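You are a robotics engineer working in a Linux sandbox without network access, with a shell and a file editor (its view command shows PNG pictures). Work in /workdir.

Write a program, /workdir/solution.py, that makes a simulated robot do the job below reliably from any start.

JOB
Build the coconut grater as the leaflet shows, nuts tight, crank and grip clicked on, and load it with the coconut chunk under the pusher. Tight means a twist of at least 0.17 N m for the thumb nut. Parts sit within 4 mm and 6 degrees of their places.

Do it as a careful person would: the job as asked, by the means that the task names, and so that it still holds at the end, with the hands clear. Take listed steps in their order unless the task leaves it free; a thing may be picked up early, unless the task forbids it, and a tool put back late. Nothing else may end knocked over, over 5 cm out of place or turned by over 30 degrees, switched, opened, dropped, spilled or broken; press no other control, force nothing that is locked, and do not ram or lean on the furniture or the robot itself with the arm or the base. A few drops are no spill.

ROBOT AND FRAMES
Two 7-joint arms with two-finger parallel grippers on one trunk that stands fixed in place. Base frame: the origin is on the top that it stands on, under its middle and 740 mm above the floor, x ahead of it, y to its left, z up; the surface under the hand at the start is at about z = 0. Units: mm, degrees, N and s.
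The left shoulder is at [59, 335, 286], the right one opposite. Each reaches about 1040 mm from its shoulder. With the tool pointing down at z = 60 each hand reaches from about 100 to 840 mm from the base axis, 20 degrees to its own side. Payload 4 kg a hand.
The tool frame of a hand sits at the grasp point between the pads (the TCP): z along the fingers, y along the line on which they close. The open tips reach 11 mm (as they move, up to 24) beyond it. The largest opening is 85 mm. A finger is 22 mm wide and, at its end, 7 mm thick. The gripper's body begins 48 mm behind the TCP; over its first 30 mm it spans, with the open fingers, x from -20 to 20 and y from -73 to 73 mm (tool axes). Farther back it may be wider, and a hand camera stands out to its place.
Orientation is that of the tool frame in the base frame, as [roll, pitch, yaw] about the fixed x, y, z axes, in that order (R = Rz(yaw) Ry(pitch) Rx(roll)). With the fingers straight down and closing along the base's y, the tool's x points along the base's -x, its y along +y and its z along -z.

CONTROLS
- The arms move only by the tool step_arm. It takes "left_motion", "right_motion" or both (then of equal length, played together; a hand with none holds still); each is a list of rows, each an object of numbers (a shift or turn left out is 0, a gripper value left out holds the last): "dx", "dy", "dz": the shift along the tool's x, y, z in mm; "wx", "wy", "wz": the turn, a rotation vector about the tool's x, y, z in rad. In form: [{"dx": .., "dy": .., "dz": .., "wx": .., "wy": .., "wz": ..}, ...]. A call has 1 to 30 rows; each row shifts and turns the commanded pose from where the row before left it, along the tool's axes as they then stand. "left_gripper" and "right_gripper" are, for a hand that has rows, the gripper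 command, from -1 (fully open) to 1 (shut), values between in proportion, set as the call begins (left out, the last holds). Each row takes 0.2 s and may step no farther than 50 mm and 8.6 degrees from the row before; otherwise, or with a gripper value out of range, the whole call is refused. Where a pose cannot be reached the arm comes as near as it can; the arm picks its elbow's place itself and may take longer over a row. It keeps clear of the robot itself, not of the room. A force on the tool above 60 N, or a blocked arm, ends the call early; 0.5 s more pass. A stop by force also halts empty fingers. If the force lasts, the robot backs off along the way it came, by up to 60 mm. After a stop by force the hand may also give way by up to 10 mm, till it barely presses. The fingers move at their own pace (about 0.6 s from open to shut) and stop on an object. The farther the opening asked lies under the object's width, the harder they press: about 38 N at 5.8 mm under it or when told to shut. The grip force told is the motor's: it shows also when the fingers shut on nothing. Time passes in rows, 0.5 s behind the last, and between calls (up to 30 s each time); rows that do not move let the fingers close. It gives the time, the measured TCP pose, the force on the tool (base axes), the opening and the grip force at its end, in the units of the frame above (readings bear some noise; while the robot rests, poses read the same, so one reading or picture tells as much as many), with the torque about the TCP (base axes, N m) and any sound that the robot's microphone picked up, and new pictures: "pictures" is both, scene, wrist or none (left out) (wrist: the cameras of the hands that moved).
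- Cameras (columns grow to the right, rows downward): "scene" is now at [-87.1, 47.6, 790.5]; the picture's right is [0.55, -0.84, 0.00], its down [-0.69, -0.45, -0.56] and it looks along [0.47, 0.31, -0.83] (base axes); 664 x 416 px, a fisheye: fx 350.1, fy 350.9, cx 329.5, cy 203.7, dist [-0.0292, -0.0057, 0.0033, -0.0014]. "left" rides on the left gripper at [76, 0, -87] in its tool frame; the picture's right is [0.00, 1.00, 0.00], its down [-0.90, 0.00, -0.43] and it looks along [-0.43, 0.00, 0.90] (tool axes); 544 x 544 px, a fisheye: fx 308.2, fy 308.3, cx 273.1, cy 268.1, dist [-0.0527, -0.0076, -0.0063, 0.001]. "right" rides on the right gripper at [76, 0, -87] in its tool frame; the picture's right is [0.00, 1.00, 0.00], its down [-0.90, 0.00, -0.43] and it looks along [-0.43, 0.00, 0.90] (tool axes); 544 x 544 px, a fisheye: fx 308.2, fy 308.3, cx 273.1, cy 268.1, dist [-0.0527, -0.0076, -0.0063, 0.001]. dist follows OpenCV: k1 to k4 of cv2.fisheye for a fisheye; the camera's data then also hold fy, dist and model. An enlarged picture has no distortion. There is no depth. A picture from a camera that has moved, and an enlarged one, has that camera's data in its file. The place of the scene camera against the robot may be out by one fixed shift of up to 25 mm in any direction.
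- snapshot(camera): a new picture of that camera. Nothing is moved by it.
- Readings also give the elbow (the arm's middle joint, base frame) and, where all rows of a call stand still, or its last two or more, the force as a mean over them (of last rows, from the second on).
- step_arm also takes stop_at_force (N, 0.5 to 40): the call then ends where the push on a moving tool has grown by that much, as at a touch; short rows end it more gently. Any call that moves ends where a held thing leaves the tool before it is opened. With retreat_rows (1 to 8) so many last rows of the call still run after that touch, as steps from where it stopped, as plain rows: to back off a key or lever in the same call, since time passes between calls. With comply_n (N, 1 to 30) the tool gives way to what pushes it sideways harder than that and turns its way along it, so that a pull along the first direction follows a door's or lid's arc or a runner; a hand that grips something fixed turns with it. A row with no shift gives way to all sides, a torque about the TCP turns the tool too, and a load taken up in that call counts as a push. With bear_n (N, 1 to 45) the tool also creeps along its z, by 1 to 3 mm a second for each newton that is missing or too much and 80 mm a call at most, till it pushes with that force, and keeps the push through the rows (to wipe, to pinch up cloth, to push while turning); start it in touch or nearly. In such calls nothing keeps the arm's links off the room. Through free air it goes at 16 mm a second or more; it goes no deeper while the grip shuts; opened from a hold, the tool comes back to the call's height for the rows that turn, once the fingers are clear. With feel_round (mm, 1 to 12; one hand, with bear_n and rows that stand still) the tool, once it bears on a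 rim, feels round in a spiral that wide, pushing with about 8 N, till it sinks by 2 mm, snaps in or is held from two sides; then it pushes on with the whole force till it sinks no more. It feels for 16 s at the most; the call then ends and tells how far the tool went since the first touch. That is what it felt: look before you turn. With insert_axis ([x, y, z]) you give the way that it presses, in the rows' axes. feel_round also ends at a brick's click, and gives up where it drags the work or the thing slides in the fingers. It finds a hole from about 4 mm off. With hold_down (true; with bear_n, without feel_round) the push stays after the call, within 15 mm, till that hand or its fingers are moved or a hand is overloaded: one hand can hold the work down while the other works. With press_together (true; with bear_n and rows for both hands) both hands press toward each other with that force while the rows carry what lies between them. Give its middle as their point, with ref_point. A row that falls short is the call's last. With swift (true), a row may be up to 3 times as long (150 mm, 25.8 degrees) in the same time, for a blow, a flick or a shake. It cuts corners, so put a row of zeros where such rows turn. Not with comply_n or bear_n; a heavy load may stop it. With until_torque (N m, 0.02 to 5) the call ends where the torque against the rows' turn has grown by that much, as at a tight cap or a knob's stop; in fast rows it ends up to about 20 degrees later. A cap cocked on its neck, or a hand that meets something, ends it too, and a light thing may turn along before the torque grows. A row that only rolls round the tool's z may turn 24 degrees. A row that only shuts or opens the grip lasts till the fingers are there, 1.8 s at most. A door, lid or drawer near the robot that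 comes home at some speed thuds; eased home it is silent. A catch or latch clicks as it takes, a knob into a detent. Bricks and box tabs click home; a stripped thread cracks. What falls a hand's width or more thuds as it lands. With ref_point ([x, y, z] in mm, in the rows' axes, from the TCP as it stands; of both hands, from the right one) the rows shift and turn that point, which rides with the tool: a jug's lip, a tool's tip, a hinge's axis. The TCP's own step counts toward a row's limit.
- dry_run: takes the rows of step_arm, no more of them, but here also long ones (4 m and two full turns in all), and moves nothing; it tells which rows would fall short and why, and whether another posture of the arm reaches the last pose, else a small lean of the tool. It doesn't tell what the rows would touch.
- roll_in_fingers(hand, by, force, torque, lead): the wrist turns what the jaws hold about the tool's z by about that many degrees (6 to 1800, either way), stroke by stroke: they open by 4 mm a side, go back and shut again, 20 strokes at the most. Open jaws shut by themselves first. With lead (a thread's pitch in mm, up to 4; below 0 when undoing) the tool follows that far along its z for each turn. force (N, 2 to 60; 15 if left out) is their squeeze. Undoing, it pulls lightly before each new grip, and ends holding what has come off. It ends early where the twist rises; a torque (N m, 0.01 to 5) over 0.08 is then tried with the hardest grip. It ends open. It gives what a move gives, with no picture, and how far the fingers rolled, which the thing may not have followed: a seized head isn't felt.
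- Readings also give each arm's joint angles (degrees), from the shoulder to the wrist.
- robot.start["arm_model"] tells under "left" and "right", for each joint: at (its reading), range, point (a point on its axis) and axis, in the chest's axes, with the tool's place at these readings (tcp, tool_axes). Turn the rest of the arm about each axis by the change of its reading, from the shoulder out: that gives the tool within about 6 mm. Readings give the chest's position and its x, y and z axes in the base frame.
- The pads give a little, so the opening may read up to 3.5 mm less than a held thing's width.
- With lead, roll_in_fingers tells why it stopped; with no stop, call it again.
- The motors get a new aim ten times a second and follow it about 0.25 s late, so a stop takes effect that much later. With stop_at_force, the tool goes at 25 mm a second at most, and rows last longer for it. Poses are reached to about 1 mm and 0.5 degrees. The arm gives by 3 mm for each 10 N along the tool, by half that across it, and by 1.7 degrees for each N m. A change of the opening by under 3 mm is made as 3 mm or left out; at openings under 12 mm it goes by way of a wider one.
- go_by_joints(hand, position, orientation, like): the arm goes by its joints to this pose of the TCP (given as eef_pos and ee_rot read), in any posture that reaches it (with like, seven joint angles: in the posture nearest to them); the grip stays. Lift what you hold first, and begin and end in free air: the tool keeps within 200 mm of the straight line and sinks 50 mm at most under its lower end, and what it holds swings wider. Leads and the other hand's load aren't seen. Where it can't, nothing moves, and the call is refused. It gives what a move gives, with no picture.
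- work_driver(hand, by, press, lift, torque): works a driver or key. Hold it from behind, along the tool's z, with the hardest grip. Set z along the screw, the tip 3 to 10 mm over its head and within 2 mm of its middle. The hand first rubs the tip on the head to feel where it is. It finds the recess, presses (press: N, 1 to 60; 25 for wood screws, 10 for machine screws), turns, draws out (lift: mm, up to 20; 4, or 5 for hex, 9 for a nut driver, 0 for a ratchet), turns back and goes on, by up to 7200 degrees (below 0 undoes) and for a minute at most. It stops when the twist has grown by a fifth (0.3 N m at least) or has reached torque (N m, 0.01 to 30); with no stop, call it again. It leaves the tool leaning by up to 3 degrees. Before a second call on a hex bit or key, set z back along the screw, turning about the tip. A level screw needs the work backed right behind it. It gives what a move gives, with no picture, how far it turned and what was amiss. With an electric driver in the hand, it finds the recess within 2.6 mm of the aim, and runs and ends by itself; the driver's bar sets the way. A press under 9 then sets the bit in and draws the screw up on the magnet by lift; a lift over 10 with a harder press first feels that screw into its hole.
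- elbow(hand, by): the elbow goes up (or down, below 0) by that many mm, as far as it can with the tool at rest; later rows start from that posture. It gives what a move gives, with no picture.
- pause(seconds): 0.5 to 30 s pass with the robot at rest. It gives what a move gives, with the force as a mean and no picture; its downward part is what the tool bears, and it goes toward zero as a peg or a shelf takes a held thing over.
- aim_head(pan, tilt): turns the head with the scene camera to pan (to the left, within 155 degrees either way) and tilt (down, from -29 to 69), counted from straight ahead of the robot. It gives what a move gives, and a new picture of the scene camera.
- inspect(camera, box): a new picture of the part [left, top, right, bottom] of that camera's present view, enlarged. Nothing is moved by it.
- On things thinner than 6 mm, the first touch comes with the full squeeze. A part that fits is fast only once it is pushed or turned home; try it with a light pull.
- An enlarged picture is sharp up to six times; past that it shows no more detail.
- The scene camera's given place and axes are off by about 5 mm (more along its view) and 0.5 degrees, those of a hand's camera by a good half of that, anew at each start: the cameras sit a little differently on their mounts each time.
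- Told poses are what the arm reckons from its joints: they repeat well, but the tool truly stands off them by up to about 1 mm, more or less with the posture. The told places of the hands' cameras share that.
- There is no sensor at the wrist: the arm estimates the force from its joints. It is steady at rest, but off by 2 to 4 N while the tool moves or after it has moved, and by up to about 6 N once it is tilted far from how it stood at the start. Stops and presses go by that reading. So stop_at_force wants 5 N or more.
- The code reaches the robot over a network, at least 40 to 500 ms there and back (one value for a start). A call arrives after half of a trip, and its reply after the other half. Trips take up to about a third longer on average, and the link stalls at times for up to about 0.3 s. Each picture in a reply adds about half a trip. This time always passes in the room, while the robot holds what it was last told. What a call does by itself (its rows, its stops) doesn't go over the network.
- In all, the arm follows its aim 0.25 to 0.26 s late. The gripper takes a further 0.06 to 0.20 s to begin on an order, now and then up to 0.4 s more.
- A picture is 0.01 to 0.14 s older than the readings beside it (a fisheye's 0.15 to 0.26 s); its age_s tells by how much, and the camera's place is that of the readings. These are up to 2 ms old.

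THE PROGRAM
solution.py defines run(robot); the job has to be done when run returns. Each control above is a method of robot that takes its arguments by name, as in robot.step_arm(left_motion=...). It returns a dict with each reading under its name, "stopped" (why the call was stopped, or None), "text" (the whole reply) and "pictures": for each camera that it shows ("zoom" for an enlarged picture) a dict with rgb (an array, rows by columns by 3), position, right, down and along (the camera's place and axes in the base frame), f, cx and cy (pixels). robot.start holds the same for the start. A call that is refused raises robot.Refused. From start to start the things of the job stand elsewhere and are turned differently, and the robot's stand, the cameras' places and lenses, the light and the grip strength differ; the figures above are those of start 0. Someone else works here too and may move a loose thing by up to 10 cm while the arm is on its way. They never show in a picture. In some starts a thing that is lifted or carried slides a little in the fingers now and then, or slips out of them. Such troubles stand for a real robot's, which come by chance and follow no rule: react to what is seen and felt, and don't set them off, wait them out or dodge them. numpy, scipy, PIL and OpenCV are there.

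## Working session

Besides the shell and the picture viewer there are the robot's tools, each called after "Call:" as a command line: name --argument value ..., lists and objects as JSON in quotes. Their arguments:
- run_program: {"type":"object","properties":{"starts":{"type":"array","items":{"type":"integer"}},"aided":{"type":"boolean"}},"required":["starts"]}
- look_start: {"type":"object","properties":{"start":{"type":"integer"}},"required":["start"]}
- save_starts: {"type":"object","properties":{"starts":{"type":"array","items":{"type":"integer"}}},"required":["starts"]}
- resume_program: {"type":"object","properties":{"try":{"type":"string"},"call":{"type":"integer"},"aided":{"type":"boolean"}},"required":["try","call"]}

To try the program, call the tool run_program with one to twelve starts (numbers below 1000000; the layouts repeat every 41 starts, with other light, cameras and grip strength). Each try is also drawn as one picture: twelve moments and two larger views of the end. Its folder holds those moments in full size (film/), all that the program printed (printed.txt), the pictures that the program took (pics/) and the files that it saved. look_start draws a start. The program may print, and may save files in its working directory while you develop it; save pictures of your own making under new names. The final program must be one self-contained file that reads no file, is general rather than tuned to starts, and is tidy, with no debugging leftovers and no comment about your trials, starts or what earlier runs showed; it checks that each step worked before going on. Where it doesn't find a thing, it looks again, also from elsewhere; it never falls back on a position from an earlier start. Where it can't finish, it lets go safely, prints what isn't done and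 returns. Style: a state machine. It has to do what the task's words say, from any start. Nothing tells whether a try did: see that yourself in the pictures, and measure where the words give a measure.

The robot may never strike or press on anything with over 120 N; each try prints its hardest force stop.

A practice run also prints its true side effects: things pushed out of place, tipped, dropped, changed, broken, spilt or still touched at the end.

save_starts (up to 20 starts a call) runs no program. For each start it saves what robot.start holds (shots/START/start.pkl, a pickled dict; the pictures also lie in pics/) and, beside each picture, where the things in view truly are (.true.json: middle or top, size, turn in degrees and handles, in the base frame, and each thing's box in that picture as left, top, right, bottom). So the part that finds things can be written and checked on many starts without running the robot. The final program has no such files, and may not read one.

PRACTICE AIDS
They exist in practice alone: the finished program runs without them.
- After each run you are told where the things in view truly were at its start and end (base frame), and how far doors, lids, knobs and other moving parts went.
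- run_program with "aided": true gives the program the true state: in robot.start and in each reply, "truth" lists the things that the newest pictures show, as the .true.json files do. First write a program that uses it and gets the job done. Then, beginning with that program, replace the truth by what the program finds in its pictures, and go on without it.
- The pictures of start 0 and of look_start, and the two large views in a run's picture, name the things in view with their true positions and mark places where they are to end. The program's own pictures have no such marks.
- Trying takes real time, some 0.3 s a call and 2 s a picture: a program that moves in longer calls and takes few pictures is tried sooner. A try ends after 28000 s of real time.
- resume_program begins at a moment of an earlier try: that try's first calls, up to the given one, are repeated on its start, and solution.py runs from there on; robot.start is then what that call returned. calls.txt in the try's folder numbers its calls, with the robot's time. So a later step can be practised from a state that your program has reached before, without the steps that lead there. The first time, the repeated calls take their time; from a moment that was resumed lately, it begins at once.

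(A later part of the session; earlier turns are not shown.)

```bash
cd /workdir; ls -la . src dev runs; wc -l src/*.py dev/*.py
```

```text
.:
total 120
drwxr-xr-x  8 agent agent  4096 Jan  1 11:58 .
drwxr-xr-x 22 root  root   4096 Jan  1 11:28 ..
drwxr-xr-x  2 agent agent  4096 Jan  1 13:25 dev
drwxr-xr-x  2 agent agent  4096 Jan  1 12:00 pics
drwxr-xr-x 13 agent agent  4096 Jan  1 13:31 runs
drwxr-xr-x 14 agent agent  4096 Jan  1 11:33 shots
-rw-r--r--  1 agent agent 82341 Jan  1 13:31 solution.py
drwxr-xr-x  2 agent agent  4096 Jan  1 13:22 src
drwxr-xr-x  3 agent agent  4096 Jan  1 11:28 start0

dev:
total 160
drwxr-xr-x 2 agent agent  4096 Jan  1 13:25 .
drwxr-xr-x 8 agent agent  4096 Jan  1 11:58 ..
-rw-r--r-- 1 agent agent  3332 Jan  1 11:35 base.py
-rw-r--r-- 1 agent agent   852 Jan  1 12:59 build.py
-rw-r--r-- 1 agent agent 16856 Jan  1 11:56 dims.pkl
-rw-r--r-- 1 agent agent  5762 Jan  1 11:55 dims.py
-rw-r--r-- 1 agent agent 17111 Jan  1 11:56 dims2.pkl
-rw-r--r-- 1 agent agent   315 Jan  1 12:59 e1.py
-rw-r--r-- 1 agent agent  1312 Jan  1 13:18 e2.py
-rw-r--r-- 1 agent agent   835 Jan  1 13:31 e3.py
-rw-r--r-- 1 agent agent   865 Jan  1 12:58 fake.py
-rw-r--r-- 1 agent agent  2181 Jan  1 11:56 fit2.py
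-rw-r--r-- 1 agent agent  3299 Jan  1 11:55 fitdims.py
-rw-r--r-- 1 agent agent  2105 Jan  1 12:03 fitfinger.py
-rw-r--r-- 1 agent agent  5455 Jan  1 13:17 hook.py
-rw-r--r-- 1 agent agent  2360 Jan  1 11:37 kin.py
-rw-r--r-- 1 agent agent   927 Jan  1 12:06 load.py
-rw-r--r-- 1 agent agent  1040 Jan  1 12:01 ortho.py
-rw-r--r-- 1 agent agent   454 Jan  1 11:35 t1.py
-rw-r--r-- 1 agent agent  1712 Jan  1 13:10 t10.py
-rw-r--r-- 1 agent agent   965 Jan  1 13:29 t11.py
-rw-r--r-- 1 agent agent  2290 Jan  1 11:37 t2.py
-rw-r--r-- 1 agent agent  2095 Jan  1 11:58 t3.py
-rw-r--r-- 1 agent agent  1319 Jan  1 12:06 t4.py
-rw-r--r-- 1 agent agent   914 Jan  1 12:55 t5.py
-rw-r--r-- 1 agent agent   782 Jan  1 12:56 t6.py
-rw-r--r-- 1 agent agent   846 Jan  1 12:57 t7.py
-rw-r--r-- 1 agent agent  2037 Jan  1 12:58 t8.py
-rw-r--r-- 1 agent agent   676 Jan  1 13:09 t9.py
-rw-r--r-- 1 agent agent   558 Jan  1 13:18 util.py

runs:
total 52
drwxr-xr-x 13 agent agent 4096 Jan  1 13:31 .
drwxr-xr-x  8 agent agent 4096 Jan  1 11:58 ..
drwxr-xr-x  4 agent agent 4096 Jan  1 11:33 002_start0
drwxr-xr-x  4 agent agent 4096 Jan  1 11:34 003_start0
drwxr-xr-x  4 agent agent 4096 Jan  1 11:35 004_start0
drwxr-xr-x  4 agent agent 4096 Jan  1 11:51 005_start0
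drwxr-xr-x  4 agent agent 4096 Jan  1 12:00 006_start0
drwxr-xr-x  4 agent agent 4096 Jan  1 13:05 007_start0
drwxr-xr-x  4 agent agent 4096 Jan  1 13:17 008_start0
drwxr-xr-x  4 agent agent 4096 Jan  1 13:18 009_start0
drwxr-xr-x  3 agent agent 4096 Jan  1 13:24 010_start0
drwxr-xr-x  4 agent agent 4096 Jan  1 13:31 011_start0
drwxr-xr-x  4 agent agent 4096 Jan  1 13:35 012_start0

src:
total 88
drwxr-xr-x 2 agent agent  4096 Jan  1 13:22 .
drwxr-xr-x 8 agent agent  4096 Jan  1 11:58 ..
-rw-r--r-- 1 agent agent  2347 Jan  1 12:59 a_geom.py
-rw-r--r-- 1 agent agent  6385 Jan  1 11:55 b_shapes.py
-rw-r--r-- 1 agent agent 11070 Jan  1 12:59 c_parts.py
-rw-r--r-- 1 agent agent 11096 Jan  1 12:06 d_view.py
-rw-r--r-- 1 agent agent  7896 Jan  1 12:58 e_room.py
-rw-r--r-- 1 agent agent  5932 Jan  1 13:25 f_arm.py
-rw-r--r-- 1 agent agent  6147 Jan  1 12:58 g_plan.py
-rw-r--r-- 1 agent agent  4027 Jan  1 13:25 h_scene.py
-rw-r--r-- 1 agent agent  4571 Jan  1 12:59 i_choice.py
-rw-r--r-- 1 agent agent  5077 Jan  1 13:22 k_job.py
    93 src/a_geom.py
   136 src/b_shapes.py
   217 src/c_parts.py
   213 src/d_view.py
   138 src/e_room.py
   145 src/f_arm.py
   123 src/g_plan.py
    91 src/h_scene.py
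    98 src/i_choice.py
   141 src/k_job.py
    67 dev/base.py
    15 dev/build.py
    69 dev/dims.py
     7 dev/e1.py
    26 dev/e2.py
    14 dev/e3.py
    13 dev/fake.py
    32 dev/fit2.py
    56 dev/fitdims.py
    31 dev/fitfinger.py
    98 dev/hook.py
    44 dev/kin.py
    15 dev/load.py
    16 dev/ortho.py
    12 dev/t1.py
    24 dev/t10.py
    13 dev/t11.py
    41 dev/t2.py
    32 dev/t3.py
    16 dev/t4.py
    17 dev/t5.py
    14 dev/t6.py
    22 dev/t7.py
    27 dev/t8.py
    11 dev/t9.py
    11 dev/util.py
  2138 total
```

```bash
cd /workdir; cat src/a_geom.py src/b_shapes.py src/c_parts.py
```

```text
import copy
import math
from dataclasses import dataclass, field
from enum import Enum, auto

import cv2
import numpy as np
from scipy.sparse.csgraph import dijkstra
from scipy.spatial import ConvexHull
from scipy.spatial.transform import Rotation

# ----------------------------------------------------------------------------
# Poses are 4 x 4 matrices; lengths are in mm, angles in degrees.
# ----------------------------------------------------------------------------

X, Y, Z = np.eye(3)


def unit(v):
    v = np.asarray(v, float)
    return v / np.maximum(np.linalg.norm(v, axis=-1, keepdims=True), 1e-12)


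def pose(position=(0, 0, 0), rotation=None):
    T = np.eye(4)
    T[:3, 3] = position
    if rotation is not None:
        T[:3, :3] = rotation
    return T


def shift(x=0.0, y=0.0, z=0.0):
    return pose((x, y, z))


def turn(axis, degrees):
    return pose(rotation=Rotation.from_rotvec(unit(axis) * math.radians(degrees)).as_matrix())


def inverse(T):
    return pose(-T[:3, :3].T @ T[:3, 3], T[:3, :3].T)


def apply(T, points):
    return np.asarray(points, float) @ T[:3, :3].T + T[:3, 3]


def moved(T, offset):
    return pose(T[:3, 3] + offset, T[:3, :3])


def from_twist(twist):
    return pose(twist[:3], Rotation.from_rotvec(twist[3:]).as_matrix())


def to_twist(T):
    return np.concatenate([T[:3, 3], Rotation.from_matrix(T[:3, :3]).as_rotvec()])


def gap(A, B):
    """Distance and angle between two poses."""
    twist = to_twist(inverse(A) @ B)
    return np.linalg.norm(twist[:3]), math.degrees(np.linalg.norm(twist[3:]))


def angle_between(a, b):
    return math.degrees(math.acos(np.clip(unit(a) @ unit(b), -1, 1)))


def heading(v):
    return math.degrees(math.atan2(v[1], v[0]))


def wrap(degrees):
    return (degrees + 180) % 360 - 180


def swing(a, b):
    """The least turn that takes direction a to direction b."""
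    return turn(np.cross(a, b) + 1e-9 * X, angle_between(a, b))


def tool_pose(position, fingers, camera_side):
    """A tool pose from the way its fingers point and the side that its camera is on."""
    z = unit(fingers)
    x = unit(np.asarray(camera_side, float) - z * (z @ camera_side))
    return pose(position, np.column_stack([x, np.cross(z, x), z]))


def level(degrees):
    return np.array([math.cos(math.radians(degrees)), math.sin(math.radians(degrees)), 0.0])


# ----------------------------------------------------------------------------
# Shapes: triangle meshes with the edges that a camera can see.
# ----------------------------------------------------------------------------

@dataclass
class Piece:
    vertices: np.ndarray
    faces: np.ndarray
    lines: list = field(default_factory=list)

    def placed(self, T):
        lines = [(apply(T, a), apply(T, b), T[:3, :3] @ n) for a, b, n in self.lines]
        return Piece(apply(T, self.vertices), self.faces, lines)


def loft(rings):
    """A closed skin over rings of equally many points."""
    rings = np.array(rings, float)
    count, size = rings.shape[:2]
    i, j = np.mgrid[:count - 1, :size].reshape(2, -1)
    a, b = i * size + j, i * size + (j + 1) % size
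    faces = np.concatenate([np.stack([a, b, b + size], 1), np.stack([a, b + size, a + size], 1)])
    vertices = rings.reshape(-1, 3)
    same = np.linalg.norm(vertices[:, None] - vertices, axis=2).__lt__(1e-6).argmax(1)
    faces = same[faces]
    faces = faces[(faces != np.roll(faces, 1, 1)).all(1)]
    return Piece(vertices, faces if np.linalg.det(vertices[faces]).sum() > 0 else faces[:, ::-1])


def lathe(profile, sides=32):
    """Turns (radius, z) points about z; with four sides the radius is half the square's width."""
    t = (np.arange(sides) + 0.5) * 2 * np.pi / sides
    scale = math.sqrt(2) if sides == 4 else 1.0
    return loft([np.stack([r * scale * np.cos(t), r * scale * np.sin(t), np.full(sides, z)], 1)
                 for r, z in profile])


def block(low, high, rounding=0.0):
    middle, half = np.add(high, low) / 2, np.subtract(high, low) / 2
    if not rounding:
        cube = lathe([(0, -1), (1, -1), (1, 1), (0, 1)], 4)
        return Piece(middle + cube.vertices * half, cube.faces)
    ball = unit([(i, j, k) for i in range(5) for j in range(5) for k in range(5) if i + j + k == 4])
    signs = np.array([(i, j, k) for i in (-1, 1) for j in (-1, 1) for k in (-1, 1)])
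    pattern = (signs[:, None] * (3 + ball)).reshape(-1, 3)
    hull = ConvexHull(pattern)
    faces = hull.simplices.copy()
    inward = np.linalg.det(pattern[faces]) < 0
    faces[inward] = faces[inward, ::-1]
    core = half - rounding
    lines = []
    for corner in signs:
        for axis in np.eye(3)[corner > 0]:
            normal = unit(corner * (1 - axis))
            lines.append((middle + corner * core + rounding * normal,
                          middle + (corner - 2 * axis) * core + rounding * normal, normal))
    return Piece(middle + (signs[:, None] * (core + rounding * ball)).reshape(-1, 3), faces, lines)


def arch(inner, outer, x0, x1):
    """A wall between two (y, z) outlines, from x0 to x1."""
    rings = [np.array([(x0, *a), (x1, *a), (x1, *b), (x0, *b)]) for a, b in zip(inner, outer)]
    return loft([np.tile(rings[0].mean(0), (4, 1)), *rings, np.tile(rings[-1].mean(0), (4, 1))])


def mark(centre, normal, radius):
    """A circle drawn on a surface: the rim of a hole."""
    T = pose(centre) @ swing(Z, normal)
    points = apply(T, [radius * level(a) for a in range(0, 361, 20)])
    lines = [(a, b, unit(normal)) for a, b in zip(points, points[1:])]
    return Piece(np.zeros((0, 3)), np.zeros((0, 3), int), lines)


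def unhidden(points, eye, triangles):
    """Tells which points no triangle hides from the eye."""
    seen = np.ones(len(points), bool)
    if not len(points) or not len(triangles):
        return seen
    a, b, c = (triangles - eye).transpose(1, 0, 2)
    volume = np.einsum('ij,ij->i', a, np.cross(b, c))
    a, b, c, volume = (v[volume < 0] for v in (a, b, c, volume))
    rays = points - eye
    rays = (rays * (1 - 0.6 / np.linalg.norm(rays, axis=1, keepdims=True))).astype(np.float32)
    sides = [rays @ (np.cross(p, q) / volume[:, None]).T.astype(np.float32) for p, q in ((a, b), (b, c), (c, a))]
    inside = (sides[0] >= 0) & (sides[1] >= 0) & (sides[2] >= 0) & (sides[0] + sides[1] + sides[2] > 1)
    return ~inside.any(1)


class Shape:
    CREASE = math.cos(math.radians(32))

    def __init__(self, pieces):
        ends, normals, marked = [], [], []
        for piece in pieces:
            v, f = piece.vertices, piece.faces
            face_normals = unit(np.cross(v[f[:, 1]] - v[f[:, 0]], v[f[:, 2]] - v[f[:, 0]]))
            sides = {}
            for face, n in zip(f.tolist(), face_normals):
                for k in range(3):
                    sides.setdefault(tuple(sorted((face[k], face[k - 1]))), []).append(n)
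            for (i, j), n in sides.items():
                ends.append((v[i], v[j]))
                normals.append((n[0], n[-1]))
                marked.append(False)
            for a, b, n in piece.lines:
                ends.append((a, b))
                normals.append((n, n))
                marked.append(True)
        self.ends, self.normals, self.marked = np.array(ends), np.array(normals), np.array(marked)
        self.bend = np.einsum('ij,ij->i', self.normals[:, 0], self.normals[:, 1])
        self.lengths = np.linalg.norm(self.ends[:, 1] - self.ends[:, 0], axis=1)
        self.triangles = np.concatenate([p.vertices[p.faces] for p in pieces])
        self.corners = np.unique(self.triangles.reshape(-1, 3).round(2), axis=0)
        self.low, self.high = self.corners.min(0), self.corners.max(0)
        self.middle = (self.low + self.high) / 2
        self.radius = np.linalg.norm(self.corners - self.middle, axis=1).max()

    def outline(self, eye, count):
        """About count points on the edges seen from the eye: points, directions, on the silhouette."""
        facing = np.einsum('ikj,ij->ik', self.normals, unit(eye - self.ends.mean(1)))
        front = facing > 0
        silhouette = (front[:, 0] != front[:, 1]) & (self.bend < 0.9999)
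        inner = front.all(1) & ((self.bend < self.CREASE) | (self.marked & (facing[:, 0] > 0.3)))
        edges = np.flatnonzero(silhouette | inner)
        run = np.cumsum(self.lengths[edges])
        along = (np.arange(count) + 0.5) * run[-1] / count
        k = np.searchsorted(run, along)
        edges = edges[k]
        t = (run[k] - along) / self.lengths[edges]
        a, b = self.ends[edges, 0], self.ends[edges, 1]
        points = a + t[:, None] * (b - a)
        seen = unhidden(points, eye, self.triangles)
        self.last_samples = edges[seen], t[seen]
        return points[seen], unit(b - a)[seen], silhouette[edges][seen]


# ----------------------------------------------------------------------------
# The gripper and the parts of the kit, each in a frame of its own.
# ----------------------------------------------------------------------------

OPEN = 85.0


def tip_reach(width):
    """How far beyond the TCP the finger tips are at this opening."""
    return 24.2 - 57.15 * (1 - math.sqrt(1 - ((width / 2 - 5.6) / 57.15) ** 2))


def pads(width):
    tip = tip_reach(width)
    side = [(11, tip - 37.5)] + [(6 + 5 * math.cos(a), tip - 5 + 5 * math.sin(a)) for a in np.linspace(0, np.pi / 2, 5)]
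    side += [(-x, z) for x, z in side[::-1]]
    pieces = []
    for sign in (1, -1):
        inner, outer = sign * (width / 2 + 0.2), sign * (width / 2 + 6.85)
        pieces.append(loft([[(0, inner, tip - 15)] * len(side), [(x, inner, z) for x, z in side],
                            [(x, outer, z) for x, z in side], [(0, outer, tip - 15)] * len(side)]))
    return pieces


def linkage(width):
    """Triangles round all of the gripper but its pads: what it hides from its own camera."""
    tip, face = tip_reach(width), width / 2
    pieces = [block((-20, -42, -100), (20, 42, -48))]
    for sign in (1, -1):
        sections = [(8, face + 7, face + 14, tip - 6), (9, face + 7, face + 14, tip - 37),
                    (15, face - 1, face + 31, tip - 39), (20, 5, 72, -78)]
        rings = [[(x, sign * a, z), (-x, sign * a, z), (-x, sign * b, z), (x, sign * b, z)] for x, a, b, z in sections]
        pieces.append(loft([[np.mean(rings[0], 0)] * 4, *rings, [np.mean(rings[-1], 0)] * 4]))
    return np.concatenate([p.vertices[p.faces] for p in pieces])


def hand_spheres(width):
    """Spheres (x, y, z, radius) in the tool frame that cover the hand, with a little room to spare."""
    tip, face = tip_reach(width), width / 2
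    balls = []
    for s in (1, -1):
        balls += [(x, s * (face + 3.5), tip - back, 3.6) for x in (-7.2, 0, 7.2) for back in (3.8, 12, 22, 33)]
        balls += [(0, s * (face + 7), tip - back, 7.5) for back in (13, 22, 32)]
        knuckle, elbow = np.array([face + 21, tip - 46]), np.array([58 + face * 0.1, -72 - face * 0.35])
        for x in (-6, 6):
            balls.append((x, s * (face + 7), tip - 44, 9))
            balls += [(x, s * y, z, 10.5) for y, z in np.linspace(knuckle, elbow, 4)]
        balls += [(0, s * 22, -68, 22), (0, s * 24, -90, 25), (64, s * 24, -158, 28)]
    balls += [(0, 0, -68, 22), (0, 0, -120, 42), (0, 0, -155, 46), (-38, 0, -105, 26),
              (88, 0, -104, 25), (55, 0, -116, 16), (64, 0, -158, 28)]
    return np.array(balls)


@dataclass
class Grasp:
    tool: np.ndarray
    width: float
    opening: float
    cost: float


def grasps(point, fingers, closing, width, depth, tilts=(0,), spare=14.0, cost=0.0, best_tilt=0.0, best_side=0):
    """Grasps that put a point of the part between the pads, depth mm from their tips.

    The tool is tilted about the closing line, and its camera is on either side.
    """
    found = []
    for tilt in tilts:
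        z = turn(closing, tilt)[:3, :3] @ fingers
        tip = np.add(point, z * (depth - 6 * abs(math.sin(math.radians(tilt)))))
        for side in (1, -1):
            tool = tool_pose(tip - z * tip_reach(width), z, side * np.cross(closing, z))
            price = cost + (abs(tilt - best_tilt) / 20) ** 1.5 + (1.5 if side == -best_side else 0)
            found.append(Grasp(tool, width, min(width + spare, OPEN), price))
    return found


def shaft_grasps():
    """The drum's shaft, held aslant with a corner of the pads next to the collar."""
    found = []
    for tilt, cost in ((45, 0), (35, 0.6), (55, 0.3), (65, 1.0), (25, 2.0), (75, 2.5)):
        z = turn(Y, tilt)[:3, :3] @ -Z
        x = np.cross(Y, z)
        corner = np.array([0, 0, 75.3]) - 6 * x * np.sign(-x[2])
        for side in (1, -1):
            found.append(Grasp(tool_pose(corner + z * (5 - tip_reach(12)), z, side * x), 12, 32, cost))
    return found


def about_z(count):
    return [turn(Z, 360 * k / count) for k in range(count)]


def half_circle(radius, z, side):
    t = np.linspace(0, np.pi, 17)
    return np.stack([radius * np.cos(t), z + side * radius * np.sin(t)], 1)


def housing(z, side):
    """The half pipe of the cradle or the hood, with its notched end wall."""
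    notch = ([(7, z + side * 6.5 * k / 4) for k in range(4)] + [(7 - 14 * k / 8, z + side * 6.5) for k in range(9)]
             + [(-7, z + side * 6.5 * k / 4) for k in (3, 2, 1, 0)])
    outer = half_circle(32, z, side)
    return [arch(half_circle(25.7, z, side), outer, -28, 22), arch(notch, outer, 22, 28)]


def tube(inner, outer, bottom, top, sides):
    return lathe([(inner, bottom), (outer, bottom), (outer, top), (inner, top), (inner, bottom)], sides)


def box(low, high):
    return np.add(high, low) / 2, np.subtract(high, low) / 2, 0.0


def rod(radius, bottom, top, x=0.0, y=0.0):
    return np.array([x, y, (bottom + top) / 2]), np.array([radius, radius, (top - bottom) / 2]), radius


@dataclass
class Kind:
    """A kind of part: its looks, its solids, how it rests on the table and how it may be held."""
    label: str
    colour: str
    shape: Shape
    solids: list
    symmetries: list
    grasps: list = field(default_factory=list)
    rests: list = field(default_factory=lambda: [np.eye(4)])
    turned: bool = False


def make_kinds():
    both = (1, -1)
    leans = (0, 15, -15, 30, -30)
    kinds = {
        'base': Kind(
            'base', 'green',
            Shape([block((-95, -60, 0), (95, 60, 14), 3), tube(14.5, 21.5, 14, 44.2, 4).placed(shift(40)),
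                   tube(29, 31.8, 14, 18.3, 32).placed(shift(-33)), *(mark((40, s * 21.5, 30), s * Y, 3.5) for s in both)]),
            [box((-95, -60, 0), (95, 60, 14)), box((18.5, -21.5, 14), (61.5, 21.5, 44)), rod(32, 14, 18.5, -33)],
            about_z(1)),
        'bowl': Kind(
            'catch bowl', 'white',
            Shape([lathe([(0, 0), (26.4, 0), (26.4, 5), (37.3, 15), (40.8, 27), (43.2, 41.3), (40.1, 41.3),
                          (37.8, 27), (34.3, 16), (22.6, 3.1), (0, 3.1)], 40)]),
            [rod(27, 0, 8), rod(39, 8, 22), rod(43.3, 22, 41.5)], about_z(12),
            grasps((39.6, 0, 34), turn(Y, 10)[:3, :3] @ -Z, turn(Y, 10)[:3, :3] @ X, 4, 8, (0, 15, -15), spare=18),
            turned=True),
        'post': Kind(
            'post', 'steel',
            Shape([lathe([(0, 0), (12.5, 0), (13.95, 2), (13.95, 85), (9, 85), (9, 99), (7, 101), (0, 101)], 4),
                   *(mark((0, s * 13.95, 16), s * Y, 4) for s in both)]),
            [box((-14, -14, 0), (14, 14, 85)), box((-9, -9, 85), (9, 9, 101))], about_z(2),
            [g for closing in (X, Y) for g in grasps((0, 0, 74), -Z, closing, 28, 10, leans + (45, -45))]),
        'pin': Kind(
            'lock pin', 'brass',
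            Shape([block((-9, -9, 0), (9, 9, 20), 1.5), lathe([(0, 0), (3, 0), (3, -46), (1.2, -51), (0, -51)], 20)]),
            [box((-9, -9, 0), (9, 9, 20)), rod(3, -51, 0)], about_z(4),
            grasps((0, 0, 13.5), -Y, X, 18, 7, (0, 15, 30, 45), best_tilt=20, best_side=-1),
            [shift(0, 0, 9) @ turn(X, 90)]),
        'cradle': Kind(
            'drum cradle', 'green',
            Shape([*housing(49.5, -1), block((-16.6, -16.6, 0), (16.6, 16.6, 21)),
                   block((-12.1, 29, 42.3), (12.1, 66.1, 49.3), 0.8), block((-12.1, -66.1, 42.3), (12.1, -29, 49.3), 0.8),
                   *(lathe([(0, 49.3), (3, 49.3), (3, 68.8), (2, 69.8), (0, 69.8)], 16).placed(shift(0, s * 56)) for s in both)]),
            [box((-28, -32, 18), (28, 32, 49.5)), box((-17, -17, 0), (17, 17, 18)), box((-12, -66, 42), (12, 66, 49.5)),
             *(rod(3, 49, 70, 0, s * 56) for s in both)], about_z(1),
            grasps((0, 0, 49.5), -Z, X, 56, 34.5, (0,), spare=16)
            + grasps((0, 0, 49.5), -Z, X, 56, 36, (15, -15, 28, -28), spare=16)),
        'drum': Kind(
            'grater drum', 'steel',
            Shape([lathe([(0, 0), (25.1, 0), (25.1, 53.1), (6, 53.1), (6, 65.3), (10.6, 65.3), (10.6, 68.8), (6, 68.8),
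                          (6, 90.2), (4.3, 92.5), (0, 92.5)])]),
            [rod(25, 0, 53), rod(10.6, 65, 69), rod(6, 53, 92.5)], about_z(24), shaft_grasps(), turned=True),
        'hood': Kind(
            'feed hood', 'green',
            Shape([*housing(0, 1), tube(17.2, 20.7, 24, 77.8, 4),
                   block((-12.1, 29, 0.2), (12.1, 66.1, 7.8), 0.8), block((-12.1, -66.1, 0.2), (12.1, -29, 7.8), 0.8),
                   *(mark((0, s * 56, 7.8), Z, 3.7) for s in both)]),
            [box((-28, -32, 0), (28, 32, 18)), box((-28, -26, 18), (28, 26, 32)), box((-21, -21, 32), (21, 21, 78)),
             box((-12, -66, 0), (12, 66, 8))], about_z(1),
            [g for closing in (X, Y) for g in grasps((0, 0, 62), -Z, closing, 41.5, 12, leans)]),
        'nut': Kind(
            'thumb nut', 'brass',
            Shape([lathe([(3.3, 0), (8, 0), (8, 12.6), (12.2, 12.6), (12.2, 23.8), (4.3, 23.8), (3.3, 22.7), (3.3, 0)])]),
            [rod(8, 0, 12.6), rod(12.4, 12.6, 24)], about_z(12), grasps((0, 0, 18), -Z, X, 24, 8)[:1], turned=True),
        'crank': Kind(
            'crank', 'steel',
            Shape([lathe([(0, 12), (6.2, 12), (6.2, 1.3), (7.8, 0), (12.1, 0), (12.1, 16.2), (10.9, 17.4), (0, 17.4)]),
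                   block((9, -8, 0.2), (78, 8, 8.2), 1.2),
                   lathe([(0, 8.2), (4, 8.2), (4, 29.8), (2.6, 31.4), (0, 31.4)], 20).placed(shift(70))]),
            [rod(12, 0, 17.5), box((9, -8, 0), (78, 8, 8.3)), rod(4, 8, 31.5, 70)], about_z(1),
            [g for up in both for g in grasps((0, 0, 21), -up * Y, up * X, 24, 10, (0, 15, 30), best_tilt=15, best_side=-1)],
            [shift(0, 0, 12) @ turn(Y, 2.9) @ turn(X, s * 90) for s in both]),
        'grip': Kind(
            'crank grip', 'wood',
            Shape([lathe([(0, 20), (4.3, 20), (4.3, 1.5), (5.9, 0), (10.1, 0), (10.6, 0.5), (10.6, 26), (12.1, 36.4),
                          (9.2, 44.4), (8, 45.2), (0, 45.2)]),
                   *(Piece(np.zeros((0, 3)), np.zeros((0, 3), int), [(10.65 * level(a) + 26 * Z, 10.65 * level(a + 15) + 26 * Z, level(a + 7.5))])
                     for a in range(0, 360, 15))]),
            [rod(11, 0, 28), rod(12, 28, 45)], about_z(24),
            grasps((0, 0, 14.5), -Y, X, 21, 8.5, (15, 30, 45), best_tilt=30, best_side=-1),
            [shift(0, 0, 10.5) @ turn(X, 87.7)], turned=True),
        'chunk': Kind(
            'coconut chunk', 'nut meat',
            Shape([block((-11.9, -11.9, 0), (11.9, 11.9, 20.8), 2), block((-11.9, -11.9, 20.8), (11.9, 11.9, 23.6), 1.2)]),
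            [box((-12, -12, 0), (12, 12, 24))], about_z(4), grasps((0, 0, 23.6), -Z, X, 24, 6.5)[:1]),
        'pusher': Kind(
            'pusher', 'wood',
            Shape([block((-16, -16, 0), (16, 16, 39.8)),
                   lathe([(0, 39.8), (8, 39.8), (8, 51), (14, 54), (14, 64), (8, 69), (0, 69)])]),
            [box((-16, -16, 0), (16, 16, 40)), rod(14, 40, 69)], about_z(4),
            grasps((0, 0, 40), -Z, X, 32, 7.5, (0, 15, -15, 30, -30))[::2]),
    }
    return kinds
```

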